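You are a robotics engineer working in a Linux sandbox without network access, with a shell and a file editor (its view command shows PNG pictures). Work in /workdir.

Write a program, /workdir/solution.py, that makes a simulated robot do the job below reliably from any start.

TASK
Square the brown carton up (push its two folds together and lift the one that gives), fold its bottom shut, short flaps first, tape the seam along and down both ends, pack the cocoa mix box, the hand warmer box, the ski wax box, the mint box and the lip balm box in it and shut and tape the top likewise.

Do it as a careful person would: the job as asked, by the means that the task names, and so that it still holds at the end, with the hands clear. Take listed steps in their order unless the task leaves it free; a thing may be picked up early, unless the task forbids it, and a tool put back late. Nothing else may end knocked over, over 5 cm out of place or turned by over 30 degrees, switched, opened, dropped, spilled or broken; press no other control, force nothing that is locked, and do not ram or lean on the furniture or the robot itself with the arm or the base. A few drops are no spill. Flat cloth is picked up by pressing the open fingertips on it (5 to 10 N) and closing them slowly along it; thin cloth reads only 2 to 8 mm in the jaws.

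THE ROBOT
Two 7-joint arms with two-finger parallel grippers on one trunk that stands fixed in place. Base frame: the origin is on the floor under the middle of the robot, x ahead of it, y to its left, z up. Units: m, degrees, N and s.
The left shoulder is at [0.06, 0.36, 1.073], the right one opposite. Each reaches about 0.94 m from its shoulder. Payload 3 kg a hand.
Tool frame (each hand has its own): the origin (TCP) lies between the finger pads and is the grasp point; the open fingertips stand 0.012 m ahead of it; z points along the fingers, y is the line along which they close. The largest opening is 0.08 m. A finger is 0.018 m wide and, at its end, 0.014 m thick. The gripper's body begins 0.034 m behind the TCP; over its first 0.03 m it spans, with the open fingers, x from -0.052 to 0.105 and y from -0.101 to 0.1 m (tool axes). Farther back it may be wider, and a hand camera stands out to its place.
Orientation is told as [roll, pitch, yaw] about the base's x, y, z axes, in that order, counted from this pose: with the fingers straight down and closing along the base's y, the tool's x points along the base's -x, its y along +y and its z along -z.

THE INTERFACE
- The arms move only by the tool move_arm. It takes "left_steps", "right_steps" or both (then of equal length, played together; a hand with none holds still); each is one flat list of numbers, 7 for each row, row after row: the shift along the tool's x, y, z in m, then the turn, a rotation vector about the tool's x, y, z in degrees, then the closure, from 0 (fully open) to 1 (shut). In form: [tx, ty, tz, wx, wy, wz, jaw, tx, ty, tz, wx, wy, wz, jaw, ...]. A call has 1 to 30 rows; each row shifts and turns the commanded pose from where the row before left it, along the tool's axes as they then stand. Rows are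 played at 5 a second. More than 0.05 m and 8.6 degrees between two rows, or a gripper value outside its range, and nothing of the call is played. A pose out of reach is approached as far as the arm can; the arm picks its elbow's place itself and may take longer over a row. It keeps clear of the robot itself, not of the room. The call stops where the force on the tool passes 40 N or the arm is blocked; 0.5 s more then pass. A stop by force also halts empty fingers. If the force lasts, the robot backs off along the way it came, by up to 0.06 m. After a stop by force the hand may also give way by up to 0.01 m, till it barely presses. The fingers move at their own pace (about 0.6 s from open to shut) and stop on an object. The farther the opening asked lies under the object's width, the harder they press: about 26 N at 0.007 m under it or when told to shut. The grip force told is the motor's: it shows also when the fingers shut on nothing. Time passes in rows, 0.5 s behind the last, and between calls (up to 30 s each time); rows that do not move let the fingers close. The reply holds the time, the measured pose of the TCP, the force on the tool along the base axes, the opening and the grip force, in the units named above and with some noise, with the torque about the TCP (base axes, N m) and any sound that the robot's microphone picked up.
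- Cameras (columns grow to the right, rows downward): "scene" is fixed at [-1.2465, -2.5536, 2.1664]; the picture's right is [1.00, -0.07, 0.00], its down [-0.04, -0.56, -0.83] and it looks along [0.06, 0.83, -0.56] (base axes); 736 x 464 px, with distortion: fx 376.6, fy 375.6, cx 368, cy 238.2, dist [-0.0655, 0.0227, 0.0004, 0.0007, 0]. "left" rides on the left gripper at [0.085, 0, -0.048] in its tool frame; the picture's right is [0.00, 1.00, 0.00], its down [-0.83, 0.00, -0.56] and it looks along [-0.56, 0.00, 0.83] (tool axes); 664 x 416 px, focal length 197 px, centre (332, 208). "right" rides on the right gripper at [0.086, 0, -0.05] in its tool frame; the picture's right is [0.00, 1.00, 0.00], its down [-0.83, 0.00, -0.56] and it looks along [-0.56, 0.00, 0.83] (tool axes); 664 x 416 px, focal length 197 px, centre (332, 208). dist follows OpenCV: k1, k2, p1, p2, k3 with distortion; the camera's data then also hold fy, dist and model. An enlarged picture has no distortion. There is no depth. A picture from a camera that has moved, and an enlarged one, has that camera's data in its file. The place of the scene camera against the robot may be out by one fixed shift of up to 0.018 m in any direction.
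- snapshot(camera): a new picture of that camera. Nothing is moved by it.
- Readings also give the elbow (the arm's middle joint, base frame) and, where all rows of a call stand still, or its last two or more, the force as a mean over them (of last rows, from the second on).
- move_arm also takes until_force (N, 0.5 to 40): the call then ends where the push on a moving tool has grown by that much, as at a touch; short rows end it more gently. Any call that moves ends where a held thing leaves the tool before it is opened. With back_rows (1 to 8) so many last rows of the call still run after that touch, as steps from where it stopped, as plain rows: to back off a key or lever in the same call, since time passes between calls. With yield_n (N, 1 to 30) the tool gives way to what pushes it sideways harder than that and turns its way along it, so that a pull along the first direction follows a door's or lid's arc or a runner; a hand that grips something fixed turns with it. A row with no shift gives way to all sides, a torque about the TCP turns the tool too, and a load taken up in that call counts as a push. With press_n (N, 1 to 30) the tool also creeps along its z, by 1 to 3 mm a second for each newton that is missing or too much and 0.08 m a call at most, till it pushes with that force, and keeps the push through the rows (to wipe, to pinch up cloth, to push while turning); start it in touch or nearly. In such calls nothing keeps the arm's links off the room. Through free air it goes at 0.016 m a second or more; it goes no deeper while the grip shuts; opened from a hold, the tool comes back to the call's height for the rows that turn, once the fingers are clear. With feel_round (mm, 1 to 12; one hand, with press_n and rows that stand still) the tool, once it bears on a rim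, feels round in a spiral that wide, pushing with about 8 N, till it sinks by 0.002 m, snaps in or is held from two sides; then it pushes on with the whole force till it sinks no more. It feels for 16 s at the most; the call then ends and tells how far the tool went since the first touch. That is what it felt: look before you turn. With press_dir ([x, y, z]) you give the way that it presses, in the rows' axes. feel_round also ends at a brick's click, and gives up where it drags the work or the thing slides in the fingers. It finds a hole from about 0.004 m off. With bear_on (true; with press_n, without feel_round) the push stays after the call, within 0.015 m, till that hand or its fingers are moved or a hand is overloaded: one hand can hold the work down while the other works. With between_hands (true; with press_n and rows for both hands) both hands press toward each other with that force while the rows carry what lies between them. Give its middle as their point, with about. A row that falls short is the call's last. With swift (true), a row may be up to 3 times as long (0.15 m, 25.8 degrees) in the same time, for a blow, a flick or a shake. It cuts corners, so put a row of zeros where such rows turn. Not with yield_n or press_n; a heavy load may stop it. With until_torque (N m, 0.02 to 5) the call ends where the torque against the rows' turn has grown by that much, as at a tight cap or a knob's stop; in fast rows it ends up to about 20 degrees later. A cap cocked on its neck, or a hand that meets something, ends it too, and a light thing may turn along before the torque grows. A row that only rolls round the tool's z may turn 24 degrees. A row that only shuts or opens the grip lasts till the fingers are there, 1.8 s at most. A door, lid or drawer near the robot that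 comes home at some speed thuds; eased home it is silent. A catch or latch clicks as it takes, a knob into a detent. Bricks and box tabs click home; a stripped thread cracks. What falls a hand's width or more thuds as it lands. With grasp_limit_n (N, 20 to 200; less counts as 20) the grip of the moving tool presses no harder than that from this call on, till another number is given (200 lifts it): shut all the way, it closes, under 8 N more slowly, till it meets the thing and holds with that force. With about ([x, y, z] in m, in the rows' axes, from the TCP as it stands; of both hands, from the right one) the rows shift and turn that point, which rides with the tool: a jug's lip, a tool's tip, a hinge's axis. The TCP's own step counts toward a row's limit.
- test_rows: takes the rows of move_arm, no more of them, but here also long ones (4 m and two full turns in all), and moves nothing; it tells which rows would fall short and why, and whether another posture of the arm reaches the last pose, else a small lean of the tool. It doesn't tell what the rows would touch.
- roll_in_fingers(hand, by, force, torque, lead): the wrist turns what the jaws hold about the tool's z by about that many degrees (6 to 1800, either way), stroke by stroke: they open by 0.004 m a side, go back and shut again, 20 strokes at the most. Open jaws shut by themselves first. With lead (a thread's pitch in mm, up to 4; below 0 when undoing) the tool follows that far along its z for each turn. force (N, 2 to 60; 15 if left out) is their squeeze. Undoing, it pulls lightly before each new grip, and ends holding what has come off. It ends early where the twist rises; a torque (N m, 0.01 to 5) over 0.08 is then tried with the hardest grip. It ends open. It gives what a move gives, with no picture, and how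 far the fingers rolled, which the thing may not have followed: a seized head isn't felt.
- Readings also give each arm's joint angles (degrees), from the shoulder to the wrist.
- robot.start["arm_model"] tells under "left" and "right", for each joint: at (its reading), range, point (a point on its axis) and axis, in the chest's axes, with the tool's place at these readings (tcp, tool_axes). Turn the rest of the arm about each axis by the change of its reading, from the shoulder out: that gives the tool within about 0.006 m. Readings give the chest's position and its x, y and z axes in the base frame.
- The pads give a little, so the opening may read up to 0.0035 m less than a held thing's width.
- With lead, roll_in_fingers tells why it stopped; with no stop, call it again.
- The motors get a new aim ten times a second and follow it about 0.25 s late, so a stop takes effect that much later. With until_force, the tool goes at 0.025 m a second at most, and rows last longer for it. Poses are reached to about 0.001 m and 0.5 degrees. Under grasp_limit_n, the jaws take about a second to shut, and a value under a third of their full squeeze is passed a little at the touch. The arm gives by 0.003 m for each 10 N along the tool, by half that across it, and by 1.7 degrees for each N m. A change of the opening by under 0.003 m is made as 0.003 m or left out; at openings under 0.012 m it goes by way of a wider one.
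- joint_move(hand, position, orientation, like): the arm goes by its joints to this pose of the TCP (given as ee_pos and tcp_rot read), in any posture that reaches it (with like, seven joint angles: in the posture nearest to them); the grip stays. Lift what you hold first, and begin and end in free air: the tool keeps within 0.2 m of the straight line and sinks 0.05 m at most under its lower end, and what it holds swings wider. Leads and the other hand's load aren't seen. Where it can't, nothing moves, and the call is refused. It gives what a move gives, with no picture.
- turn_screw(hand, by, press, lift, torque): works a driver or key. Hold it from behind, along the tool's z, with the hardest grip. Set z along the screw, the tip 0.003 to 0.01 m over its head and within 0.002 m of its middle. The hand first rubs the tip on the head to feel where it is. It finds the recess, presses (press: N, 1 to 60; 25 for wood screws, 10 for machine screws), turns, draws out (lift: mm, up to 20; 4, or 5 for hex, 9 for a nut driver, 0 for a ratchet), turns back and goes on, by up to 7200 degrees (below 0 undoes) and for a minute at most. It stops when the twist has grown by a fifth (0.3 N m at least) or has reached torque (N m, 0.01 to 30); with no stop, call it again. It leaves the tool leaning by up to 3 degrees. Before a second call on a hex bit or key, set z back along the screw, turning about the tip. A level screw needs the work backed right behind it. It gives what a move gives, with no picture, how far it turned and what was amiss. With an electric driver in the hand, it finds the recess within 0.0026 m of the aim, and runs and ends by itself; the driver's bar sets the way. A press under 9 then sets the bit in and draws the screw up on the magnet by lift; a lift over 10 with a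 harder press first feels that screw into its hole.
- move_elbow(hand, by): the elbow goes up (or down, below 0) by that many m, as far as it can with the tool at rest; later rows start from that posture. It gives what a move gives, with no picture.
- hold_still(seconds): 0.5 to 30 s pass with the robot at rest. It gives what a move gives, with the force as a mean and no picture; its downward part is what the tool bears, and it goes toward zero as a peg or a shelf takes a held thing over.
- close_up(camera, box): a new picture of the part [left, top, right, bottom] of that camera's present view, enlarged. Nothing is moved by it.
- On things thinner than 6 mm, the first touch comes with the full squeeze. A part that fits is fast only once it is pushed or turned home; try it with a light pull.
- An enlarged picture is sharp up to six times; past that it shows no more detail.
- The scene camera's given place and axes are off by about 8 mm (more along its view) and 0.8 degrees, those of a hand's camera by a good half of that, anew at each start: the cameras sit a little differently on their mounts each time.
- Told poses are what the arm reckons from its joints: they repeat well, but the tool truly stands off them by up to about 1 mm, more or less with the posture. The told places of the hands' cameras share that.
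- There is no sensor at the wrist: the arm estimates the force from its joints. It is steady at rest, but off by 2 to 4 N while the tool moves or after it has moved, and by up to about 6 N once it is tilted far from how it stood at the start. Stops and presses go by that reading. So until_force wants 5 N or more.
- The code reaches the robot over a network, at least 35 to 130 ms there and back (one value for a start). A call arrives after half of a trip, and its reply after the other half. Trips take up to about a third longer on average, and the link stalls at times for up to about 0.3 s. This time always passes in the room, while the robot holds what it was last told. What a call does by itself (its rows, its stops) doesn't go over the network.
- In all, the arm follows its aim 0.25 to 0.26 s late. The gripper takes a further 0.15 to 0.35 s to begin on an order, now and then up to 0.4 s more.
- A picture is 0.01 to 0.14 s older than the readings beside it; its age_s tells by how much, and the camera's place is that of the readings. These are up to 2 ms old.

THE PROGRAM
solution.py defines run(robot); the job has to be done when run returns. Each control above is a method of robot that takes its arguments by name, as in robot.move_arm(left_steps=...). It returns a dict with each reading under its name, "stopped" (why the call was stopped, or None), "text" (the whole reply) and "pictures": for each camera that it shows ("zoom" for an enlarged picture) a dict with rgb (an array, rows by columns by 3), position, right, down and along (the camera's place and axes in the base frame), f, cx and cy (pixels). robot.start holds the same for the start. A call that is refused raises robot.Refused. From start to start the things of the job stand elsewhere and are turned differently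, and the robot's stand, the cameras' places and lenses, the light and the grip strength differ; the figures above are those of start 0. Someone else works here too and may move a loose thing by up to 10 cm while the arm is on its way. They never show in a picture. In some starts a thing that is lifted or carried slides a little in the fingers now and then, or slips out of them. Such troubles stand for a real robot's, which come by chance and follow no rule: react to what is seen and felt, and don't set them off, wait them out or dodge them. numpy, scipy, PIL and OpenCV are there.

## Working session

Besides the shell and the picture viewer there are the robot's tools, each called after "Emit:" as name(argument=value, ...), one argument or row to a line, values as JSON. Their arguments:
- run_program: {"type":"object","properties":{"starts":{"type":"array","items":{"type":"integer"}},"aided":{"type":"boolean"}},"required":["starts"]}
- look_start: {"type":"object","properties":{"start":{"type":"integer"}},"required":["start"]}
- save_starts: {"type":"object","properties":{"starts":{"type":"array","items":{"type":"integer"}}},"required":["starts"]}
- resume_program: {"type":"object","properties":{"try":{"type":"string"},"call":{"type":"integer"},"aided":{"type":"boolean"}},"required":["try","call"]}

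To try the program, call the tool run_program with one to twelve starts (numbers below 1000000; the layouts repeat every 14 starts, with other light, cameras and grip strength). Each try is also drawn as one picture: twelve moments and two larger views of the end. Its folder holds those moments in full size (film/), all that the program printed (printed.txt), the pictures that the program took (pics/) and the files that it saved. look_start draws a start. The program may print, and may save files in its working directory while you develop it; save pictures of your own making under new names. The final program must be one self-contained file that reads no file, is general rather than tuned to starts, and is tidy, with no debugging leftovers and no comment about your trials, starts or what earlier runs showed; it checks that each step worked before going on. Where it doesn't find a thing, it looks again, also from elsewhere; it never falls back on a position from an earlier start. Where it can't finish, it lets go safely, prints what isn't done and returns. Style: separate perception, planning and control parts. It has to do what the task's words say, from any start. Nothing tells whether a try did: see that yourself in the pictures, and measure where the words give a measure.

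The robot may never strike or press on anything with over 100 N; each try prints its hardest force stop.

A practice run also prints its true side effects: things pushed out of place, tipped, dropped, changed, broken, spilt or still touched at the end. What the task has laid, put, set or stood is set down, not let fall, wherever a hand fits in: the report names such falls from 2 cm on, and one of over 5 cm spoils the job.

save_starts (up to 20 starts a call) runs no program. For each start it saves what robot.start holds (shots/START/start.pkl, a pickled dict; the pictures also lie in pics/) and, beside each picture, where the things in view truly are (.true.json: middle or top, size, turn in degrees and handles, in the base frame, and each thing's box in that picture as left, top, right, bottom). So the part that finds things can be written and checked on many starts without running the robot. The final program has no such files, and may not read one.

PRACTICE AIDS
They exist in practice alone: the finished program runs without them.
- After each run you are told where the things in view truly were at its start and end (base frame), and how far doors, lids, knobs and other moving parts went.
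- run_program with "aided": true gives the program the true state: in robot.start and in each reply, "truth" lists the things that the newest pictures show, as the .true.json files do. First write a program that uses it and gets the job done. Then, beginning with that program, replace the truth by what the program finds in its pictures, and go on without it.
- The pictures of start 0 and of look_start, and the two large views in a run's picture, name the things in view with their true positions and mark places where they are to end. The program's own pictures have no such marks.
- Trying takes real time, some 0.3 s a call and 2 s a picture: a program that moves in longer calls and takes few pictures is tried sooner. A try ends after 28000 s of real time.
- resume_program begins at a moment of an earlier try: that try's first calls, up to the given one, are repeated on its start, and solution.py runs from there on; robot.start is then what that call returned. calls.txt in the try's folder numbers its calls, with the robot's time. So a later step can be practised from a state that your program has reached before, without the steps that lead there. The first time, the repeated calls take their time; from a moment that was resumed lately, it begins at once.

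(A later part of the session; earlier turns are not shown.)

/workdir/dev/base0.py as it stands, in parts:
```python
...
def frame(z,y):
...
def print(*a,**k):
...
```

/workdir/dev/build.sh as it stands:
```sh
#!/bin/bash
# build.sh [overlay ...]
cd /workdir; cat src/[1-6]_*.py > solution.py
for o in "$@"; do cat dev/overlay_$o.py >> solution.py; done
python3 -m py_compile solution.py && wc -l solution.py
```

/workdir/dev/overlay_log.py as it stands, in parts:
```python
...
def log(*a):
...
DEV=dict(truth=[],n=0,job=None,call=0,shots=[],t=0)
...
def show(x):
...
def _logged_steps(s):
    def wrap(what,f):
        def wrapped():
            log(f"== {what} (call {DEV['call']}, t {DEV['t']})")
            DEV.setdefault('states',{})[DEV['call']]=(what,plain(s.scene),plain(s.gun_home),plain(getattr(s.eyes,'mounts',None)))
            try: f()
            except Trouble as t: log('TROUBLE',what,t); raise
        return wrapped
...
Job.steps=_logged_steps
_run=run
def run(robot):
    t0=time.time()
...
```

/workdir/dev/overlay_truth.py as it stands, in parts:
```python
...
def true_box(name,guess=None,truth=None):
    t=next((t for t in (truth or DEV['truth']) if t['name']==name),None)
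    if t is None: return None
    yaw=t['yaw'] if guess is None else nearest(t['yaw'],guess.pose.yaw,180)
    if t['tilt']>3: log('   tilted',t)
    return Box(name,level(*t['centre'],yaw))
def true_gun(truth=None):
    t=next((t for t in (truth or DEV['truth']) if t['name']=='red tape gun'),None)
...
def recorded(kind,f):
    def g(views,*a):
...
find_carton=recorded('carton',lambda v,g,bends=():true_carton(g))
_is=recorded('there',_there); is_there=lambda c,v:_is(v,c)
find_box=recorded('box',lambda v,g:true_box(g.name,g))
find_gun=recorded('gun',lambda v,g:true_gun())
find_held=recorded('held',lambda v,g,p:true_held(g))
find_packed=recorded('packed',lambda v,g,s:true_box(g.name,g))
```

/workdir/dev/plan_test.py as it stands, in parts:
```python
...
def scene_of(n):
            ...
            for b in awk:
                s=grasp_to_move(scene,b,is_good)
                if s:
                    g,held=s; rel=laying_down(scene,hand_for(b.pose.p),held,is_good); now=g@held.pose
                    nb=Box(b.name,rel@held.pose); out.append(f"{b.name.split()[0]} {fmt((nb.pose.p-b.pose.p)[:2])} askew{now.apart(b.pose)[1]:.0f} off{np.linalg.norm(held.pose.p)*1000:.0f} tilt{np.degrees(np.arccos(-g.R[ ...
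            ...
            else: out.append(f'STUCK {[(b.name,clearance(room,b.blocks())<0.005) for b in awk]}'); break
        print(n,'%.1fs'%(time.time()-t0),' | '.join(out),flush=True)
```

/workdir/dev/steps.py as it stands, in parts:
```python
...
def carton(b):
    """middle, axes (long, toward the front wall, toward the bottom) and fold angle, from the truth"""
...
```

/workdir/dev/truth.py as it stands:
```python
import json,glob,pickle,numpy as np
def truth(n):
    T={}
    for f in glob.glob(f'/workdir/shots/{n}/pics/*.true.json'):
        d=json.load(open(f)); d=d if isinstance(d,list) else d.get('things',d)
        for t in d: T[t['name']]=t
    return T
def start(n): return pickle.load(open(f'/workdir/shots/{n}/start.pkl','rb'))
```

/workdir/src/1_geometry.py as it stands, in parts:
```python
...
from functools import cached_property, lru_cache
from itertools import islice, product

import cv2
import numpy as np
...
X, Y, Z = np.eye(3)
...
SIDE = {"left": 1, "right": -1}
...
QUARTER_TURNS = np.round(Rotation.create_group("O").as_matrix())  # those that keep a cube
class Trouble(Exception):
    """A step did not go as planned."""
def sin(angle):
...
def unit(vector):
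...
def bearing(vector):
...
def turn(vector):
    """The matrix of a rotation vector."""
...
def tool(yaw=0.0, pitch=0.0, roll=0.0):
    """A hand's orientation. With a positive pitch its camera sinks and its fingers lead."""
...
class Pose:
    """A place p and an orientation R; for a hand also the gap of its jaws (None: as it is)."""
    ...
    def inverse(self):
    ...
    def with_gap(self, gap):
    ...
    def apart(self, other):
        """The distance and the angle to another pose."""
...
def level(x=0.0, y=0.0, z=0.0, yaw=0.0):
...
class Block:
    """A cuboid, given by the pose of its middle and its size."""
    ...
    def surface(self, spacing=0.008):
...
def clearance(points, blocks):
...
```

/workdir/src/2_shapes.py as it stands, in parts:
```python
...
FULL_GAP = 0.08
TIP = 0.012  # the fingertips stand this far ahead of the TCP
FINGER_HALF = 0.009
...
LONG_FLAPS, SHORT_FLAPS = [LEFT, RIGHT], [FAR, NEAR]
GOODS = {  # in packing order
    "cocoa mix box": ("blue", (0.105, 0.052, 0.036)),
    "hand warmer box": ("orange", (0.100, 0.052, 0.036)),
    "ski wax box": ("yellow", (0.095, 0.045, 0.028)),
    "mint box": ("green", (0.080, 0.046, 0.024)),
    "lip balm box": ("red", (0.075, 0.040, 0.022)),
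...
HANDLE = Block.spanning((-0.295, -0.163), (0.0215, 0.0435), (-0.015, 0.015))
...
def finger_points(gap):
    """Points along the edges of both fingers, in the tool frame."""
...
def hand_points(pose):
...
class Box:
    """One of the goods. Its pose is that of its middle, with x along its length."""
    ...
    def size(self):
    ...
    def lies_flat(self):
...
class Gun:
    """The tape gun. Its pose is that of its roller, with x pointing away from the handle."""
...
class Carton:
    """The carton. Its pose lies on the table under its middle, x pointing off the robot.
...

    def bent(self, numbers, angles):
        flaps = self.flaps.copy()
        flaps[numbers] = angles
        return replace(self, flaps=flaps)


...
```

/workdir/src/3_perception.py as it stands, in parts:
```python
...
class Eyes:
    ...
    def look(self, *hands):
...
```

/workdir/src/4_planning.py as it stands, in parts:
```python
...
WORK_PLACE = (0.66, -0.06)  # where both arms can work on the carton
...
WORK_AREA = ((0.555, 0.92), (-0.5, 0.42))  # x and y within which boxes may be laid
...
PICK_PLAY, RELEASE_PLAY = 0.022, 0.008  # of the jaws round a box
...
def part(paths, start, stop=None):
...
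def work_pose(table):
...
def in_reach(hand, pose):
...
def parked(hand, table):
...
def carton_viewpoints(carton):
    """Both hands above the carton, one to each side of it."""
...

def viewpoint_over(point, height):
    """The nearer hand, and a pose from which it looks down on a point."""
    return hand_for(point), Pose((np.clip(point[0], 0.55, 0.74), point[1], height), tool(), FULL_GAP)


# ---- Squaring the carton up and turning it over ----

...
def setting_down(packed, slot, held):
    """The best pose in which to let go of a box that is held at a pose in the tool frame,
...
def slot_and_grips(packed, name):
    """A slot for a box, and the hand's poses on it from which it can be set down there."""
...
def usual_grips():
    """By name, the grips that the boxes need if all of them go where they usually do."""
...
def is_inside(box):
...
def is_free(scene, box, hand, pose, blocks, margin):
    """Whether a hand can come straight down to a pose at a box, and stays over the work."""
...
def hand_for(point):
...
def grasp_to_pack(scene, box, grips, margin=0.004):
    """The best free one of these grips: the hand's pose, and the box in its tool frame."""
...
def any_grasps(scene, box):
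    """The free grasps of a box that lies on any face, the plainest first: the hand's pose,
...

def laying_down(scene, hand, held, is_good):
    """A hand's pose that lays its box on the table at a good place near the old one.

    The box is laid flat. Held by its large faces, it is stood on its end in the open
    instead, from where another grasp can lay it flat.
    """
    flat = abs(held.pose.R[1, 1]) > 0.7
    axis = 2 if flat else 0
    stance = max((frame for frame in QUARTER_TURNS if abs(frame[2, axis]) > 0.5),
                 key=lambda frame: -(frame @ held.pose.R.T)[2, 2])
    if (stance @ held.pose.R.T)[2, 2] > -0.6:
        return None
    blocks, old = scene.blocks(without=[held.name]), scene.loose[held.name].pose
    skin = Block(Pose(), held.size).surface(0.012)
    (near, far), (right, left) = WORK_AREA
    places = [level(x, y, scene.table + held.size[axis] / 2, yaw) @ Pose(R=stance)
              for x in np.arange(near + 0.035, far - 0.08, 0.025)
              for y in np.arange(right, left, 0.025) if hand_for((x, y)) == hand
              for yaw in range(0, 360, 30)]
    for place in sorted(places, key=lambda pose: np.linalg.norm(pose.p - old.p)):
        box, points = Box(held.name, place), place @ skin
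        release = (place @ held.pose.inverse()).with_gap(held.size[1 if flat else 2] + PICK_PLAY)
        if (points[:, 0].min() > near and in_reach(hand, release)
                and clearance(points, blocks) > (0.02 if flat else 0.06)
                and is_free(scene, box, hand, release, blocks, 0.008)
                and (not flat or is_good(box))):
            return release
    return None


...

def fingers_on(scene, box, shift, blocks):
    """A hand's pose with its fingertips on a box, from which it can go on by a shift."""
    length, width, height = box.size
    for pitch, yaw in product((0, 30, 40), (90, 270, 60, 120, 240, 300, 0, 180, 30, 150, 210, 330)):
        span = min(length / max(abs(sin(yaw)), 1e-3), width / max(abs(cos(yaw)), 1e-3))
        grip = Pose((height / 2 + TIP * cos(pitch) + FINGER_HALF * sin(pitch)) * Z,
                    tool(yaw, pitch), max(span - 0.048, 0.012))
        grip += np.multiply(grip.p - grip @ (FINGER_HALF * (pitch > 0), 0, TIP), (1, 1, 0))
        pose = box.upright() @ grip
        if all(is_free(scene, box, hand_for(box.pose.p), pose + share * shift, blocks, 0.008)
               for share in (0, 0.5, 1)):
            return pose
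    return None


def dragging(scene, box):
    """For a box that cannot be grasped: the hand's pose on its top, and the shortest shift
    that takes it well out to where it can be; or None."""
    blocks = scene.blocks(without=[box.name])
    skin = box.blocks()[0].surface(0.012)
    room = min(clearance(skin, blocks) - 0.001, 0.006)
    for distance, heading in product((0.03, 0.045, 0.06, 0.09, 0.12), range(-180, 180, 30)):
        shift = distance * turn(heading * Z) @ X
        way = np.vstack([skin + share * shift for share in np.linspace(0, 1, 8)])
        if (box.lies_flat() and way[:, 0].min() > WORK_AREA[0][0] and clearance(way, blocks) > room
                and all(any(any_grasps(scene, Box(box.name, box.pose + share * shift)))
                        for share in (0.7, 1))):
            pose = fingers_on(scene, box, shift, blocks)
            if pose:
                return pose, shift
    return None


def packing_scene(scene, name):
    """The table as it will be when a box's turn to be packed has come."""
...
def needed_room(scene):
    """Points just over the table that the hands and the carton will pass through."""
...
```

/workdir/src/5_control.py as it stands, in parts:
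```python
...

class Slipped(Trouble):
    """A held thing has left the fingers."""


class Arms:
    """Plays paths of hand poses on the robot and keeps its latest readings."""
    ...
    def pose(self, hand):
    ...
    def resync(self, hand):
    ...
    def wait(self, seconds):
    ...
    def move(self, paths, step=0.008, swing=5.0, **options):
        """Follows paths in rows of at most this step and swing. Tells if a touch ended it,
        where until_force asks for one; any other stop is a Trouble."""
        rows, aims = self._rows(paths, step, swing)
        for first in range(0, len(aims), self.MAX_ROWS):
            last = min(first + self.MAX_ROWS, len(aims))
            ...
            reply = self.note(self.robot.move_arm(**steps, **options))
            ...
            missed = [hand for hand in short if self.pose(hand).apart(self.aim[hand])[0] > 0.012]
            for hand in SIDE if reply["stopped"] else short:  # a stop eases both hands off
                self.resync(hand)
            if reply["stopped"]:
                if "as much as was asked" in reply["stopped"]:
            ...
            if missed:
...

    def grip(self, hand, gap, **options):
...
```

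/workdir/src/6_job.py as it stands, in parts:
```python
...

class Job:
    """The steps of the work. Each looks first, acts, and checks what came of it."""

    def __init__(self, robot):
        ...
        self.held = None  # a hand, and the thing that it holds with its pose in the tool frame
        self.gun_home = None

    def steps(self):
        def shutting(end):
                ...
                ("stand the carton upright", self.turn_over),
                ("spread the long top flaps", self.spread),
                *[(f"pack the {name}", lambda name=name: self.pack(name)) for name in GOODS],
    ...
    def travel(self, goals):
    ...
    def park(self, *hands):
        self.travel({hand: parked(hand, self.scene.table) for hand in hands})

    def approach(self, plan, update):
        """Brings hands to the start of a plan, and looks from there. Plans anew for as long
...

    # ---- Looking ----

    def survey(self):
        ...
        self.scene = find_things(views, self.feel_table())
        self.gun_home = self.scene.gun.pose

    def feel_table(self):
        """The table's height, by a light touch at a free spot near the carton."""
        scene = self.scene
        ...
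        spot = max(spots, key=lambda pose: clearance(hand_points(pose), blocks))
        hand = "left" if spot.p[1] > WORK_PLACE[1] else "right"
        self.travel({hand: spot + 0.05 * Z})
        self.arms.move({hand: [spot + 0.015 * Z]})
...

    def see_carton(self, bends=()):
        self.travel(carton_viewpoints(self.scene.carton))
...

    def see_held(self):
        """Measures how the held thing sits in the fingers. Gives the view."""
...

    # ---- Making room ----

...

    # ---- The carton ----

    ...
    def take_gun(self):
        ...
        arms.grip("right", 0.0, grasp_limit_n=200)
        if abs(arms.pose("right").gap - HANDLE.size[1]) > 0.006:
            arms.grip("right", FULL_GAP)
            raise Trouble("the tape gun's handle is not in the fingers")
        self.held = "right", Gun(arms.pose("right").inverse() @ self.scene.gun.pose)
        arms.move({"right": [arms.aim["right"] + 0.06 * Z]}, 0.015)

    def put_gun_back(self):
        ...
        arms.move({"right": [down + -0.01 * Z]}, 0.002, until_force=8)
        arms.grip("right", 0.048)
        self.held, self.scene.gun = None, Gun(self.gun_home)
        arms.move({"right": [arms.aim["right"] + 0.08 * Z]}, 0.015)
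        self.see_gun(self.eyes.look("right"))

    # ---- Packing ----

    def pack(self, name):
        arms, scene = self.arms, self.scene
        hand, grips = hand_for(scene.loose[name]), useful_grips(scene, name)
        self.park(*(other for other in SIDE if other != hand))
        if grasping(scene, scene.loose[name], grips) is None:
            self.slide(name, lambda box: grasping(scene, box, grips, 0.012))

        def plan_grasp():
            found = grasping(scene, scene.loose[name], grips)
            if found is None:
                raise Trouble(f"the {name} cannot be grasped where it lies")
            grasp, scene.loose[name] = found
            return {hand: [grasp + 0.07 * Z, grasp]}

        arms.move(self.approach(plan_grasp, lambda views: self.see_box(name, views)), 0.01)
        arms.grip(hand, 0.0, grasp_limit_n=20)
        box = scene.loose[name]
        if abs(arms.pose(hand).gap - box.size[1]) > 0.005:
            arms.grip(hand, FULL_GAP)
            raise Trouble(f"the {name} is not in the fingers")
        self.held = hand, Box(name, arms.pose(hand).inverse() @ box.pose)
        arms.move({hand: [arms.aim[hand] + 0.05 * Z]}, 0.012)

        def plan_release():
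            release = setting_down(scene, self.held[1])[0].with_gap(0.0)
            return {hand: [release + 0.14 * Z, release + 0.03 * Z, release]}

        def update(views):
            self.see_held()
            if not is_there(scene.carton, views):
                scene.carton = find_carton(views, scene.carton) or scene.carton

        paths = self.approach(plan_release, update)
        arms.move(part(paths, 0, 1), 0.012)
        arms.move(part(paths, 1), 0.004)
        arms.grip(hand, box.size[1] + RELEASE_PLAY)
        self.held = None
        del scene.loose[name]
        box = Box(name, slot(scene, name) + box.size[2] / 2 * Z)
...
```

```bash
cd /workdir; cat > dev/t3.py <<'E'
from plan_test import *
scene=scene_of(9); name='cocoa mix box'; box=scene.loose[name]; print(show(scene))
for stand in (0,1):
    if stand: scene.carton=Carton(work_pose(.74),'standing').bent([4,5,6,7],90)
    blocks=scene.blocks(without=[name])
    for sh in ((-0.03,0),(-0.045,0),(-0.06,0),(-0.03,0.06),(-0.04,0.09),(-0.04,0.12),(-0.02,0.15),(-0.06,0.12)):
        sh=np.array([*sh,0]); b=Box(name,box.pose+sh)
        print(stand,sh,'%.3f'%clearance(b.blocks()[0].surface(),blocks),any(any_grasps(scene,b)),fingers_on(scene,box,sh,blocks) is not None)
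E
cd dev; python3 t3.py
```

```text
table 0.7400 flat[713,-57,740] yaw-3.0 skew88.0 [0,0,0,0,0,0,0,0]; tape gun[865,-492,769] yaw11.0 tilt0; cocoa mix box[899,164,758] yaw90.0 tilt0; hand warmer box[608,223,758] yaw-82.0 tilt0; ski wax box[784,203,754] yaw-53.0 tilt0; mint box[710,-298,752] yaw3.0 tilt0; lip balm box[838,-310,751] yaw138.0 tilt0
0 [-0.03  0.    0.  ] -0.001 False True
0 [-0.045  0.     0.   ] -0.002 True True
0 [-0.06  0.    0.  ] -0.011 True True
0 [-0.03  0.06  0.  ] 0.012 False True
0 [-0.04  0.09  0.  ] 0.016 True True
0 [-0.04  0.12  0.  ] 0.034 True True
0 [-0.02  0.15  0.  ] 0.068 False True
0 [-0.06  0.12  0.  ] 0.018 True True
1 [-0.03  0.    0.  ] 0.012 False True
1 [-0.045  0.     0.   ] -0.002 True True
1 [-0.06  0.    0.  ] -0.011 True True
1 [-0.03  0.06  0.  ] 0.012 False True
1 [-0.04  0.09  0.  ] 0.016 True True
1 [-0.04  0.12  0.  ] 0.034 True True
1 [-0.02  0.15  0.  ] 0.068 False True
1 [-0.06  0.12  0.  ] 0.018 True True
```

```bash
cd /workdir; python3 - <<'E'
p='src/4_planning.py'; s=open(p).read()
s=s.replace("product((0.03, 0.045, 0.06, 0.09, 0.12), range(-180, 180, 30))","product((0.03, 0.045, 0.06, 0.09, 0.12, 0.15), range(0, 360, 10))")
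s=s.replace("for share in (0.7, 1))):","for share in (0.8, 1))):")
open(p,'w').write(s)
E
dev/build.sh log truth; timeout 280 python3 dev/plan_test.py | grep -i "drag\|stuck"; timeout 290 python3 dev/plan_test.py side
```

```text
1484 solution.py
1 3.3s drag lip [-19,-23] | lip [-212,-227] askew25 off23 tilt30 | ski [8,6] askew0 off10 tilt0 | mint [49,-39] askew0 off8 tilt0 | ||
5 2.7s lip [-192,-16] askew25 off7 tilt15 | cocoa [12,9] askew0 off14 tilt0 | drag mint [28,10] | mint [5,-22] askew25 off25 tilt15 | ||
6 5.1s drag lip [-56,21] | lip [-207,-98] askew25 off7 tilt15 | mint [64,41] askew0 off25 tilt15 | ||
9 5.2s drag cocoa [-51,141] | cocoa [-43,48] askew25 off14 tilt45 | ski [6,-3] askew0 off10 tilt0 | mint [-45,-52] askew0 off25 tilt0 | ||
2.461632013320923 {'cocoa mix box': 5, 'hand warmer box': 10, 'ski wax box': 3, 'mint box': 6, 'lip balm box': 10}
[0.    0.    0.053] [np.float64(0.0040000000000000036), np.float64(0.0040000000000000036), np.float64(0.007500000000000007), np.float64(0.007500000000000007)] 0.0955
0 5.1s lip [-41,-8] askew25 off23 tilt30 | cocoa [-167,116] askew25 off22 tilt45 | ski [-8,28] askew0 off10 tilt0 | cocoa [-25,25] askew0 off48 tilt0 | cocoa [0,0] askew0 off48 tilt0 | cocoa [0,0] askew0 off48 tilt0 | cocoa [0,0] askew0 off48 tilt0 | cocoa [0,0] askew0 off48 tilt0 | cocoa [0,0] askew0 off48 tilt0 | cocoa [0,0] askew0 off48 tilt0 | cocoa [0,0] askew0 off48 tilt0 | cocoa [0,0] askew0 off48 tilt0 | || | cocoa [0,0] askew0 off48 tilt0 | cocoa [0,0] askew0 off48 tilt0 | cocoa [0,0] askew0 off48 tilt0 | cocoa [0,0] askew0 off48 tilt0 | cocoa [0,0] askew0 off48 tilt0 | cocoa [0,0] askew0 off48 tilt0 | cocoa [0,0] askew0 off48 tilt0 | cocoa [0,0] askew0 off48 tilt0 | cocoa [0,0] askew0 off48 tilt0 | cocoa [0,0] askew0 off48 tilt0 | cocoa [0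,0] askew0 off48 tilt0 | cocoa [0,0] askew0 off48 tilt0
1 5.5s drag lip [-19,-23] | lip [-212,-227] askew25 off23 tilt30 | ski [8,6] askew0 off10 tilt0 | hand [-2,0] askew0 off22 tilt45 | hand [0,0] askew0 off46 tilt0 | hand [0,0] askew0 off46 tilt0 | hand [0,0] askew0 off46 tilt0 | hand [0,0] askew0 off46 tilt0 | hand [0,0] askew0 off46 tilt0 | hand [0,0] askew0 off46 tilt0 | hand [0,0] askew0 off46 tilt0 | hand [0,0] askew0 off46 tilt0 | || | hand [0,0] askew0 off46 tilt0 | hand [0,0] askew0 off46 tilt0 | hand [0,0] askew0 off46 tilt0 | hand [0,0] askew0 off46 tilt0 | hand [0,0] askew0 off46 tilt0 | hand [0,0] askew0 off46 tilt0 | hand [0,0] askew0 off46 tilt0 | hand [0,0] askew0 off46 tilt0 | hand [0,0] askew0 off46 tilt0 | hand [0,0] askew0 off46 tilt0 | hand [0,0] askew0 off46 tilt0 | hand [0,0] askew0 off46 tilt0
2 4.9s cocoa [7,2] askew0 off14 tilt0 | lip [-9,-26] askew0 off7 tilt0 | ski [11,1] askew13 off18 tilt45 | ski [0,0] askew0 off44 tilt0 | ski [0,0] askew0 off44 tilt0 | ski [0,0] askew0 off44 tilt0 | ski [0,0] askew0 off44 tilt0 | ski [0,0] askew0 off44 tilt0 | ski [0,0] askew0 off44 tilt0 | ski [0,0] askew0 off44 tilt0 | ski [0,0] askew0 off44 tilt0 | ski [0,0] askew0 off44 tilt0 | || | ski [0,0] askew0 off44 tilt0 | ski [0,0] askew0 off44 tilt0 | ski [0,0] askew0 off44 tilt0 | ski [0,0] askew0 off44 tilt0 | ski [0,0] askew0 off44 tilt0 | ski [0,0] askew0 off44 tilt0 | ski [0,0] askew0 off44 tilt0 | ski [0,0] askew0 off44 tilt0 | ski [0,0] askew0 off44 tilt0 | ski [0,0] askew0 off44 tilt0 | ski [0,0] askew0 off44 tilt0 | ski [0,0] askew0 off44 tilt0
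3 10.9s lip [2,-1] askew0 off7 tilt0 | STUCK [('mint box', np.True_)] | || | STUCK [('mint box', np.False_)]
4 149.7s cocoa [-69,115] askew0 off39 tilt30 | lip [-269,-48] askew0 off16 tilt45 | mint [12,-55] askew0 off8 tilt30 | STUCK [('lip balm box', np.False_)] | || | lip [0,125] askew0 off34 tilt0 | lip [0,0] askew0 off34 tilt0 | lip [0,0] askew0 off34 tilt0 | lip [0,0] askew0 off34 tilt0 | lip [0,0] askew0 off34 tilt0 | lip [0,0] askew0 off34 tilt0 | lip [0,0] askew0 off34 tilt0 | lip [0,0] askew0 off34 tilt0 | lip [0,0] askew0 off34 tilt0 | lip [0,0] askew0 off34 tilt0 | lip [0,0] askew0 off34 tilt0 | lip [0,0] askew0 off34 tilt0
5 4.2s lip [-192,-16] askew25 off7 tilt15 | cocoa [12,9] askew0 off22 tilt45 | cocoa [0,0] askew0 off48 tilt0 | cocoa [0,0] askew0 off48 tilt0 | cocoa [0,0] askew0 off48 tilt0 | cocoa [0,0] askew0 off48 tilt0 | cocoa [0,0] askew0 off48 tilt0 | cocoa [0,0] askew0 off48 tilt0 | cocoa [0,0] askew0 off48 tilt0 | cocoa [0,0] askew0 off48 tilt0 | cocoa [0,0] askew0 off48 tilt0 | cocoa [0,0] askew0 off48 tilt0 | || | cocoa [0,0] askew0 off48 tilt0 | cocoa [0,0] askew0 off48 tilt0 | cocoa [0,0] askew0 off48 tilt0 | cocoa [0,0] askew0 off48 tilt0 | cocoa [0,0] askew0 off48 tilt0 | cocoa [0,0] askew0 off48 tilt0 | cocoa [0,0] askew0 off48 tilt0 | cocoa [0,0] askew0 off48 tilt0 | cocoa [0,0] askew0 off48 tilt0 | cocoa [0,0] askew0 off48 tilt0 | cocoa [0,0] askew0 off48 tilt0 | cocoa [0,0] askew0 off48 tilt0
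6 10.6s drag lip [-56,21] | lip [-207,-98] askew25 off7 tilt15 | mint [64,41] askew0 off25 tilt15 | STUCK [('hand warmer box', np.False_)] | || | STUCK [('hand warmer box', np.False_)]
7 4.9s lip [-83,-35] askew25 off7 tilt45 | ski [14,219] askew25 off18 tilt45 | ski [0,0] askew0 off44 tilt0 | ski [0,0] askew0 off44 tilt0 | ski [0,0] askew0 off44 tilt0 | ski [0,0] askew0 off44 tilt0 | ski [0,0] askew0 off44 tilt0 | ski [0,0] askew0 off44 tilt0 | ski [0,0] askew0 off44 tilt0 | ski [0,0] askew0 off44 tilt0 | ski [0,0] askew0 off44 tilt0 | ski [0,0] askew0 off44 tilt0 | || | ski [0,0] askew0 off44 tilt0 | ski [0,0] askew0 off44 tilt0 | ski [0,0] askew0 off44 tilt0 | ski [0,0] askew0 off44 tilt0 | ski [0,0] askew0 off44 tilt0 | ski [0,0] askew0 off44 tilt0 | ski [0,0] askew0 off44 tilt0 | ski [0,0] askew0 off44 tilt0 | ski [0,0] askew0 off44 tilt0 | ski [0,0] askew0 off44 tilt0 | ski [0,0] askew0 off44 tilt0 | ski [0,0] askew0 off44 tilt0
8 3.7s lip [-242,-66] askew25 off7 tilt0 | STUCK [('mint box', np.True_)] | || | STUCK [('mint box', np.False_)]
9 8.0s drag cocoa [-51,141] | cocoa [-43,48] askew25 off14 tilt45 | lip [-248,-15] askew0 off16 tilt45 | ski [6,-3] askew0 off10 tilt0 | mint [80,-27] askew0 off25 tilt0 | lip [0,0] askew0 off34 tilt0 | lip [0,0] askew0 off34 tilt0 | lip [0,0] askew0 off34 tilt0 | lip [0,0] askew0 off34 tilt0 | lip [0,0] askew0 off34 tilt0 | lip [0,0] askew0 off34 tilt0 | lip [0,0] askew0 off34 tilt0 | || | lip [0,0] askew0 off34 tilt0 | lip [0,0] askew0 off34 tilt0 | lip [0,0] askew0 off34 tilt0 | lip [0,0] askew0 off34 tilt0 | lip [0,0] askew0 off34 tilt0 | lip [0,0] askew0 off34 tilt0 | lip [0,0] askew0 off34 tilt0 | lip [0,0] askew0 off34 tilt0 | lip [0,0] askew0 off34 tilt0 | lip [0,0] askew0 off34 tilt0 | lip [0,0] askew0 off34 tilt0 | lip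 [0,0] askew0 off34 tilt0
10 2.3s ski [-65,35] askew0 off10 tilt0 | STUCK [('cocoa mix box', np.False_)] | || | STUCK [('cocoa mix box', np.False_)]
11 5.4s cocoa [-75,-8] askew13 off39 tilt30 | lip [-40,-31] askew25 off7 tilt15 | mint [-42,-29] askew25 off25 tilt0 | hand [11,7] askew0 off22 tilt45 | hand [0,0] askew0 off46 tilt0 | hand [0,0] askew0 off46 tilt0 | hand [0,0] askew0 off46 tilt0 | hand [0,0] askew0 off46 tilt0 | hand [0,0] askew0 off46 tilt0 | hand [0,0] askew0 off46 tilt0 | hand [0,0] askew0 off46 tilt0 | hand [0,0] askew0 off46 tilt0 | || | hand [0,0] askew0 off46 tilt0 | hand [0,0] askew0 off46 tilt0 | hand [0,0] askew0 off46 tilt0 | hand [0,0] askew0 off46 tilt0 | hand [0,0] askew0 off46 tilt0 | hand [0,0] askew0 off46 tilt0 | hand [0,0] askew0 off46 tilt0 | hand [0,0] askew0 off46 tilt0 | hand [0,0] askew0 off46 tilt0 | hand [0,0] askew0 off46 tilt0 | hand [0,0] askew0 off46 tilt0 | hand [0,0] askew0 off46 tilt0
12 3.5s cocoa [-75,2] askew13 off39 tilt30 | ski [-1,-3] askew0 off18 tilt45 | ski [0,0] askew0 off44 tilt0 | ski [0,0] askew0 off44 tilt0 | ski [0,0] askew0 off44 tilt0 | ski [0,0] askew0 off44 tilt0 | ski [0,0] askew0 off44 tilt0 | ski [0,0] askew0 off44 tilt0 | ski [0,0] askew0 off44 tilt0 | ski [0,0] askew0 off44 tilt0 | ski [0,0] askew0 off44 tilt0 | ski [0,0] askew0 off44 tilt0 | || | ski [0,0] askew0 off44 tilt0 | ski [0,0] askew0 off44 tilt0 | ski [0,0] askew0 off44 tilt0 | ski [0,0] askew0 off44 tilt0 | ski [0,0] askew0 off44 tilt0 | ski [0,0] askew0 off44 tilt0 | ski [0,0] askew0 off44 tilt0 | ski [0,0] askew0 off44 tilt0 | ski [0,0] askew0 off44 tilt0 | ski [0,0] askew0 off44 tilt0 | ski [0,0] askew0 off44 tilt0 | ski [0,0] askew0 off44 tilt0
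13 4.0s mint [-73,-17] askew13 off19 tilt45 | mint [0,0] askew0 off36 tilt0 | mint [0,0] askew0 off36 tilt0 | mint [0,0] askew0 off36 tilt0 | mint [0,0] askew0 off36 tilt0 | mint [0,0] askew0 off36 tilt0 | mint [0,0] askew0 off36 tilt0 | mint [0,0] askew0 off36 tilt0 | mint [0,0] askew0 off36 tilt0 | mint [0,0] askew0 off36 tilt0 | mint [0,0] askew0 off36 tilt0 | mint [0,0] askew0 off36 tilt0 | || | mint [0,0] askew0 off36 tilt0 | mint [0,0] askew0 off36 tilt0 | mint [0,0] askew0 off36 tilt0 | mint [0,0] askew0 off36 tilt0 | mint [0,0] askew0 off36 tilt0 | mint [0,0] askew0 off36 tilt0 | mint [0,0] askew0 off36 tilt0 | mint [0,0] askew0 off36 tilt0 | mint [0,0] askew0 off36 tilt0 | mint [0,0] askew0 off36 tilt0 | mint [0,0] askew0 off36 tilt0 | mint [0,0] askew0 off36 tilt0
```

```bash
cd /workdir; python3 - <<'E'
p='src/4_planning.py'; s=open(p).read()
a=s.index('def laying_down(scene'); b=s.index('def fingers_on(scene')
s=s[:a]+'''def laying_down(scene, hand, held, old, is_good):
    """The hand's pose that lays its box at a good place near its old one, on the same face.
    For a box that does not lie flat, a place is good where it can be pushed over."""
    stance = max(QUARTER_TURNS, key=lambda frame: frame[2] @ old.R[2])
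    gap = np.abs(held.pose.R[1]) @ held.size + PICK_PLAY
    blocks = scene.blocks(without=[held.name])
    skin = Block(Pose(), held.size).surface(0.012)
    (near, far), (right, left) = WORK_AREA
    places = [level(x, y, scene.table + np.abs(stance[2]) @ held.size / 2, yaw) @ Pose(R=stance)
              for x in np.arange(near + 0.035, far - 0.08, 0.025)
              for y in np.arange(right, left, 0.025) if hand_for((x, y)) == hand
              for yaw in range(0, 360, 30)]
    for place in sorted(places, key=lambda pose: np.linalg.norm(pose.p - old.p)):
        box, points = Box(held.name, place), place @ skin
        release = (place @ held.pose.inverse()).with_gap(min(gap, FULL_GAP))
        if (points[:, 0].min() > near and in_reach(hand, release)
                and clearance(points, blocks) > 0.02
                and is_free(scene, box, hand, release, blocks, 0.008)
                and (is_good(box) if box.lies_flat() else toppling(scene, box))):
            return release
    return None


def grasp_to_move(scene, box, is_good):
    """A grasp from which a box can be laid down at a good place, or None."""
    hand = hand_for(box.pose.p)
    return next(((grasp, held) for grasp, held in islice(any_grasps(scene, box), 6)
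                 if laying_down(scene, hand, held, grasp @ held.pose, is_good)), None)


def toppling(scene, box):
    """For a box on its side or end: the fingertips' way that pushes it over, or None."""
    if abs(box.pose.R[2, 2]) > sin(8):
        return None
    hand, blocks = hand_for(box.pose.p), scene.blocks(without=[box.name])
    thickness, height = box.size[2], np.abs(box.pose.R[2]) @ box.size
    for pitch, side, half_turn in product((0, 20, -20), (1, -1), (0, 180)):
        heading = bearing(side * box.pose.R[:, 2])
        edge = level(*box.pose.p[:2], scene.table, heading) @ Pose(thickness / 2 * X)
        fallen = Box(box.name, edge @ Pose(R=turn(90 * Y)) @ edge.inverse() @ box.pose)
        fingers = Pose(R=tool(half_turn, pitch), gap=0.02)
        lead = (fingers @ (finger_points(0.02)[:8] * (1, 0, 1)))[np.argmax(
            (fingers @ finger_points(0.02)[:8])[:, 0])]
        touches = [turn(angle * Y) @ (-thickness, 0, height - 0.009) for angle in range(0, 51, 10)]
        way = [edge @ (fingers + (touch - lead)) for touch in [touches[0] - 0.02 * X, *touches]]
        skin = fallen.blocks()[0].surface()
        if (clearance(skin, blocks) > 0.012 and skin[:, 0].min() > WORK_AREA[0][0]
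                and skin[:, 0].max() < WORK_AREA[0][1]
                and all(is_free(scene, box, hand, pose, blocks, 0.006) for pose in way[::3])):
            return way
    return None


'''+s[b:]
s=s.replace('''        lead = (fingers @ (finger_points(0.02)[:8] * (1, 0, 1)))[np.argmax(
            (fingers @ finger_points(0.02)[:8])[:, 0])]
''','''        lead = max((fingers @ (x, 0, TIP) for x in (FINGER_HALF, -FINGER_HALF)), key=X.dot)
''')
a=s.index('def viewpoint_over'); b=s.index('# ---- Squaring the carton up')
s=s[:a]+'''def lookouts(scene):
    """One after another, poses of both hands from which to look over the table."""
    yield carton_viewpoints(scene.carton)
    for x, y, yaw in ((0.58, 0.36, 0), (0.72, 0.3, 50), (0.76, 0.2, 100)):
        yield {hand: Pose((x, WORK_PLACE[1] + side * y, scene.table + 0.33),
                          tool(-side * yaw), FULL_GAP) for hand, side in SIDE.items()}


'''+s[b:]
open(p,'w').write(s)

p='src/5_control.py'; s=open(p).read()
s=s.replace('''class Slipped(Trouble):
    """A held thing has left the fingers."""


''','')
s=s.replace('''            for hand in SIDE if reply["stopped"] else short:  # a stop eases both hands off
                self.resync(hand)
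''','''            for hand in SIDE if reply["stopped"] else paths if "press_n" in options else short:
                self.resync(hand)  # a stop eases both hands off
''')
open(p,'w').write(s)

p='src/6_job.py'; s=open(p).read()
a=s.index('    # ---- Making room ----'); b=s.index('    # ---- The carton ----')
s=s[:a]+'''    # ---- Boxes on the table ----

    def make_room(self):
        """Moves the boxes that are in the way, or could not be grasped later, to better places."""
        scene = self.scene
        for _ in range(12):
            room = needed_room(scene)
            futures = {name: packing_scene(scene, name) for name in GOODS}

            def is_clear(box, margin=0.012):
                return clearance(room, box.blocks()) > margin

            def is_good(box, margin=0.012):
                return is_clear(box, margin) and grasp_to_pack(
                    futures[box.name], box, usual_grips()[box.name], margin)

            boxes = sorted(scene.loose.values(), key=lambda box: -box.pose.p[0])
            in_the_way = [box.name for box in boxes if not is_clear(box, 0.005)]
            awkward = [box.name for box in boxes if not is_good(box, 0.005)]
            if not (any(self.shift(name, is_good) for name in awkward)
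                    or any(self.shift(name, is_clear) for name in in_the_way)):
                break
        if in_the_way:
            raise Trouble(f"the {in_the_way[0]} is in the way")

    def shift(self, name, is_good):
        """Brings a box one move nearer to lying flat at a good place, if there is a way."""
        scene, box = self.scene, self.scene.loose[name]
        if toppling(scene, box):
            self.topple(name)
        elif grasp_to_move(scene, box, is_good):
            self.take_box(name, lambda box: grasp_to_move(scene, box, is_good))
            self.lay_box_down(is_good)
        elif not any(any_grasps(scene, box)) and dragging(scene, box):
            self.drag(name)
        else:
            return False
        return True

    def approach_box(self, name, plan, first_pose):
        """Brings the nearer hand over a box. Gives that hand, and the plan for the box."""
        plans = []

        def paths():
            box = self.scene.loose[name]
            plans.append((hand_for(box.pose.p), plan(box)))
            hand, result = plans[-1]
            if result is None:
                raise Trouble(f"the {name} cannot be handled where it lies")
            self.park(*(other for other in SIDE if other != hand))
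            return {hand: [first_pose(result) + 0.07 * Z]}

        self.approach(paths, lambda views: self.see_box(name, views))
        return plans[-1]

    def topple(self, name):
        hand, way = self.approach_box(name, lambda box: toppling(self.scene, box), itemgetter(0))
        self.arms.move({hand: way[:1]}, 0.01)
        self.arms.move({hand: way[1:]}, 0.005)
        self.arms.move({hand: [way[-1] + 0.1 * Z]}, 0.02)
        self.see_box(name, self.eyes.look(hand))

    def drag(self, name):
        arms = self.arms
        hand, (start, shift) = self.approach_box(name, lambda box: dragging(self.scene, box),
                                                 itemgetter(0))
        arms.move({hand: [start + 0.004 * Z]}, 0.01)
        down = dict(press_n=8, press_dir=(-Z @ start.R).tolist())
        arms.move({hand: [arms.aim[hand]] * 8 + [arms.aim[hand] + shift]}, 0.007, **down)
        arms.move({hand: [arms.aim[hand] + 0.09 * Z]}, 0.015)
        self.scene.loose[name] = Box(name, self.scene.loose[name].pose + shift)
        self.see_box(name, self.eyes.look(hand))

    def take_box(self, name, plan):
        arms = self.arms
        hand, (grasp, held) = self.approach_box(name, plan, itemgetter(0))
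        arms.move({hand: [grasp]}, 0.01)
        arms.grip(hand, 0.0, grasp_limit_n=20)
        self.scene.loose[name] = Box(name, grasp @ held.pose)
        self.take_hold(hand, held, np.abs(held.pose.R[1]) @ held.size)

    def lay_box_down(self, is_good):
        hand, box = self.held
        old = self.scene.loose[box.name].pose

        def plan():
            release = laying_down(self.scene, hand, self.held[1], old, is_good)
            if release is None:
                raise Trouble(f"there is no room for the {box.name}")
            return release

        self.travel({hand: plan().with_gap(0.0) + 0.04 * Z})
        self.see_held()
        release = plan()
        if release.apart(self.arms.aim[hand])[0] > 0.05:
            self.travel({hand: release.with_gap(0.0) + 0.04 * Z})
        self.arms.move({hand: [release.with_gap(0.0) + height * Z for height in (0.04, 0.001)]}, 0.007)
        self.scene.loose[box.name] = Box(box.name, release @ self.held[1].pose)
        self.let_go(release.gap, 0.08)
        self.see_box(box.name, self.eyes.look(hand))

'''+s[b:]

a=s.index('    # ---- Packing ----')
s=s[:a]+'''    # ---- Packing ----

    def pack(self, name):
        arms, scene = self.arms, self.scene
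        if name in scene.packed:
            return
        slot, grips = slot_and_grips(scene.packed, name)
        for _ in range(4):
            if grasp_to_pack(scene, scene.loose[name], grips):
                break
            self.shift(name, lambda box: grasp_to_pack(scene, box, grips, 0.012))
        self.take_box(name, lambda box: grasp_to_pack(scene, box, grips))
        hand, box = self.held

        def plan():
            release = setting_down(scene.packed, slot, self.held[1])[0]
            if release is None:
                raise Trouble(f"the {name} cannot be lowered into the carton as it is held")
            release = scene.carton.pose @ release.with_gap(0.0)
            return {hand: [release + 0.14 * Z, release + 0.03 * Z, release]}

        def update(views):
            self.see_held()
            if not is_there(scene.carton, views):
                self.see_carton()

        paths = self.approach(plan, update)
        arms.move(part(paths, 0, 1), 0.012)
        arms.move(part(paths, 1), 0.004)
        scene.loose[name] = Box(name, scene.carton.pose @ slot + box.size[2] / 2 * Z)
        self.let_go(box.size[1] + RELEASE_PLAY, 0.13)
        self.see_box(name, self.eyes.look(hand))
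        if name not in scene.packed:
            raise Trouble(f"the {name} does not lie well in the carton")

    # ---- After a trouble ----

    def recover(self):
        """Draws the hands off, puts down what they hold, and finds everything anew."""
        arms, scene = self.arms, self.scene
        if self.held and not self.is_holding():
            self.held = None
        for hand in ("right", "left"):  # tape that is still on the gun must not lift the carton
            arms.resync(hand)
            rise = scene.table + 0.26 - hand_points(arms.pose(hand))[:, 2].min()
            if rise > 0:
                arms.move({hand: [arms.aim[hand] + 0.02 * Z]}, 0.005)
                arms.move({hand: [arms.aim[hand] + min(rise, 0.2) * Z]}, 0.02)
        if self.held and isinstance(self.held[1], Gun):
            self.put_gun_back()
        elif self.held:
            self.lay_box_down(lambda box: True)
        self.see_carton(LONG_FLAPS + SHORT_FLAPS)
        views = self.eyes.look(*SIDE)
        self.see_gun(views)
        for name in list(scene.loose):
            self.see_box(name, views)

    def attempt(self, what, step):
        """Tells if a step was done, in at most a few tries."""
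        for _ in range(TRIES):
            try:
                if self.upset:
                    self.recover()
                    self.upset = False
                step()
                return True
            except Trouble as trouble:
                print(f"Trying to {what}: {trouble}.")
                self.upset = self.scene is not None
        return False


def run(robot):
    job = Job(robot)
    steps = job.steps()
    for index, (what, step) in enumerate(steps):
        if not job.attempt(what, step):
            job.attempt("let go", lambda: None)
            print("Not done: " + "; ".join(what for what, _ in steps[index:]) + ".")
            return
    job.attempt("take the hands away", lambda: job.park(*SIDE))
'''
s=s.replace('''class Job:''','''TRIES = 4


class Job:''')
s=s.replace('''        self.gun_home = None

''','''        self.held_gap = None
        self.gun_home = None
        self.upset = False  # by a trouble that has not been cleared up yet

''',1)
s=s.replace('''                ("spread the long top flaps", self.spread),''','''                ("make room for packing", self.make_room),
                ("spread the long top flaps", self.spread),''')
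s=s.replace('''        self.travel({hand: parked(hand, self.scene.table) for hand in hands})
''','''        goals = {hand: parked(hand, self.scene.table) for hand in hands}
        if any(self.arms.aim[hand].apart(goal)[0] > 0.01 for hand, goal in goals.items()):
            self.travel(goals)
''')
s=s.replace('''    # ---- Looking ----
''','''    # ---- Holding ----

    def take_hold(self, hand, thing, width):
        """With the jaws shut on a thing: checks their gap, and lifts it."""
        self.held, self.held_gap = (hand, thing), width
        if not self.is_holding():
            self.let_go(min(width + 2 * PICK_PLAY, FULL_GAP), 0.06)
            raise Trouble(f"the {thing.name} is not in the fingers")
        self.arms.move({hand: [self.arms.aim[hand] + 0.05 * Z]}, 0.012)

    def is_holding(self):
        self.arms.wait(0.5)
        return abs(self.arms.pose(self.held[0]).gap - self.held_gap) < 0.006

    def let_go(self, gap, rise):
        hand = self.held[0]
        self.arms.grip(hand, gap)
        self.held = None
        self.arms.move({hand: [self.arms.aim[hand] + rise * Z]}, 0.015)

    # ---- Looking ----
''')
a=s.index('    def see_carton(self'); b=s.index('    def see_held(self')
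s=s[:a]+'''    def search(self, name, find, views=()):
        """What a finder makes of these views, or else of views from ever other places."""
        found = find(views) if views else None
        views = []
        for goals in lookouts(self.scene):
            if found:
                break
            if self.held:
                goals[self.held[0]] = goals[self.held[0]].with_gap(None)
            self.travel(goals)
            views += self.eyes.look(*SIDE)
            found = find(views)
        if not found:
            raise Trouble(f"the {name} is not seen")
        return found

    def see_carton(self, bends=()):
        scene = self.scene
        scene.carton = self.search("carton", lambda views: find_carton(views, scene.carton, bends))
        return scene.carton

    def see_box(self, name, views):
        scene = self.scene
        box = scene.loose[name] = self.search(name, lambda views: find_box(views, name, scene), views)
        inside = Box(name, scene.carton.pose.inverse() @ box.pose)
        if scene.carton.is_open() and is_inside(inside):
            scene.packed[name] = inside
            del scene.loose[name]

    def see_gun(self, views):
        self.scene.gun = self.search("tape gun", lambda views: find_gun(views, self.scene), views)

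'''+s[b:]
s=s.replace('''        if abs(arms.pose("right").gap - HANDLE.size[1]) > 0.006:
            arms.grip("right", FULL_GAP)
            raise Trouble("the tape gun's handle is not in the fingers")
        self.held = "right", Gun(arms.pose("right").inverse() @ self.scene.gun.pose)
        arms.move({"right": [arms.aim["right"] + 0.06 * Z]}, 0.015)
''','''        self.gun_home = self.gun_home or self.scene.gun.pose
        self.take_hold("right", Gun(arms.pose("right").inverse() @ self.scene.gun.pose),
                       HANDLE.size[1])
''')
s=s.replace('''        arms.grip("right", 0.048)
        self.held, self.scene.gun = None, Gun(self.gun_home)
        arms.move({"right": [arms.aim["right"] + 0.08 * Z]}, 0.015)
        self.see_gun(self.eyes.look("right"))
''','''        self.scene.gun = Gun(self.gun_home)
        self.let_go(0.048, 0.08)
        self.see_gun(self.eyes.look("right"))
        if np.greater(self.scene.gun.pose.apart(self.gun_home), (0.025, 12)).any():
            raise Trouble("the tape gun does not lie where it belongs")
        self.gun_home = None
''')
s=s.replace('''        self.gun_home = self.scene.gun.pose

    def feel_table''','''
    def feel_table''')
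s=s.replace("        self.gun_home = None\n        self.upset","        self.gun_home = None  # where the tape gun was taken from, until it is back\n        self.upset")
s=s.replace('''        hand = "left" if spot.p[1] > WORK_PLACE[1] else "right"
''','''        hand = hand_for(spot.p)
''')
open(p,'w').write(s)

p='src/1_geometry.py'; s=open(p).read()
s=s.replace("from itertools import islice, product\n","from itertools import islice, product\nfrom operator import itemgetter\n")
open(p,'w').write(s)
p='src/2_shapes.py'; s=open(p).read()
s=s.replace('''    def bent(self''','''    def is_open(self):
        """Whether it stands on a shut end, ready to be packed."""
        return self.stance == "standing" and self.flaps[4:].min() > 45

    def bent(self''')
open(p,'w').write(s)

p='dev/overlay_truth.py'; s=open(p).read()
s=s.replace('''    if t['tilt']>3: log('   tilted',t)
    return Box(name,level(*t['centre'],yaw))''','''    if t['tilt']>3: log('   tilted',t)
    if t['tilt']>170 or t['tilt']<10: return Box(name,level(*t['centre'],yaw))
    return Box(name,level(*t['centre'],yaw)@Pose(R=turn(t['tilt']*(X if t['centre'][2]-0.74<0.031 else Y))))''')
s=s.replace("find_box=recorded('box',lambda v,g:true_box(g.name,g))","_fb=recorded('box',lambda v,g,s:true_box(g.name,g)); find_box=lambda v,n,s:_fb(v,s.loose[n],s)")
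s=s.replace("find_gun=recorded('gun',lambda v,g:true_gun())","_fg=recorded('gun',lambda v,g,s:true_gun()); find_gun=lambda v,s:_fg(v,s.gun,s)")
s=s.replace("find_packed=recorded('packed',lambda v,g,s:true_box(g.name,g))\n","")
open(p,'w').write(s)
p='dev/overlay_log.py'; s=open(p).read()
s=s.replace('''            except Trouble as t: log('TROUBLE',what,t); raise''','''            except Trouble as t: log('TROUBLE',what,t); raise''')
s=s.replace('''_run=run
''','''_recover=Job.recover
def _logged_recover(s):
    log(f"== recover (call {DEV['call']})")
    try: _recover(s)
    except Trouble as t: log('TROUBLE recover',t); raise
Job.recover=_logged_recover
_run=run
''')
open(p,'w').write(s)
p='dev/plan_test.py'; s=open(p).read()
s=s.replace('''                s=grasp_to_move(scene,b,is_good)
''','''                s=toppling(scene,b)
                if s:
                    d=unit((s[-1].p-s[0].p)*(1,1,0)); edge=level(*b.pose.p[:2],.74,bearing(d))@Pose(b.size[2]/2*X); scene.loose[b.name]=Box(b.name,edge@Pose(R=turn(90*Y))@edge.inverse()@b.pose); out.append('topple'); break
                s=grasp_to_move(scene,b,is_good)
''').replace("held,is_good); now","held,g@held.pose,is_good); now").replace("print(n,'%.1fs'%(time.time()-t0),' | '.join(out),flush=True)","print(n,'%.1fs'%(time.time()-t0),' | '.join(o if 'STUCK' in o else ' '.join(o.split()[:2]) for o in out)[:200],flush=True)")
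open(p,'w').write(s)
E
dev/build.sh log truth; timeout 290 python3 dev/plan_test.py side
```

```text
1628 solution.py
2.253716230392456 {'cocoa mix box': 5, 'hand warmer box': 10, 'ski wax box': 3, 'mint box': 6, 'lip balm box': 10}
[0.    0.    0.053] [np.float64(0.0040000000000000036), np.float64(0.0040000000000000036), np.float64(0.007500000000000007), np.float64(0.007500000000000007)] 0.0955
0 0.8s lip [-41,17] | cocoa [8,-9] | topple | ski [-8,28] | ||
1 3.2s drag lip | lip [-212,-227] | ski [8,6] | topple | mint [49,-39] | ||
2 1.0s cocoa [7,2] | lip [-9,-26] | topple | mint [-11,0] | ||
3 2.7s topple | mint [-133,-258] | lip [2,-1] | ||
4 1.6s cocoa [-69,115] | lip [-44,2] | topple | mint [-38,-30] | ||
5 2.2s lip [-192,-16] | topple | cocoa [-24,8] | drag mint | mint [5,-22] | ||
6 4.9s drag lip | lip [-207,-98] | mint [64,41] | topple | ||
7 0.9s lip [-83,-35] | topple | mint [11,-38] | ||
8 3.3s lip [-242,-66] | topple | drag mint | mint [23,-18] | ||
9 9.2s drag cocoa | cocoa [-43,48] | lip [-23,10] | topple | drag lip | lip [-206,-37] | ski [6,-3] | mint [80,-27] | ||
10 1.0s topple | ski [-65,35] | ||
11 1.9s cocoa [-75,-8] | lip [-40,-31] | mint [-42,-29] | topple | ||
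12 0.3s cocoa [-75,2] | topple | ||
13 0.1s topple | ||
```

```bash
cd /workdir; dev/build.sh log truth exp; python3 -m pyflakes solution.py 2>/dev/null | head
```

```text
1639 solution.py
```

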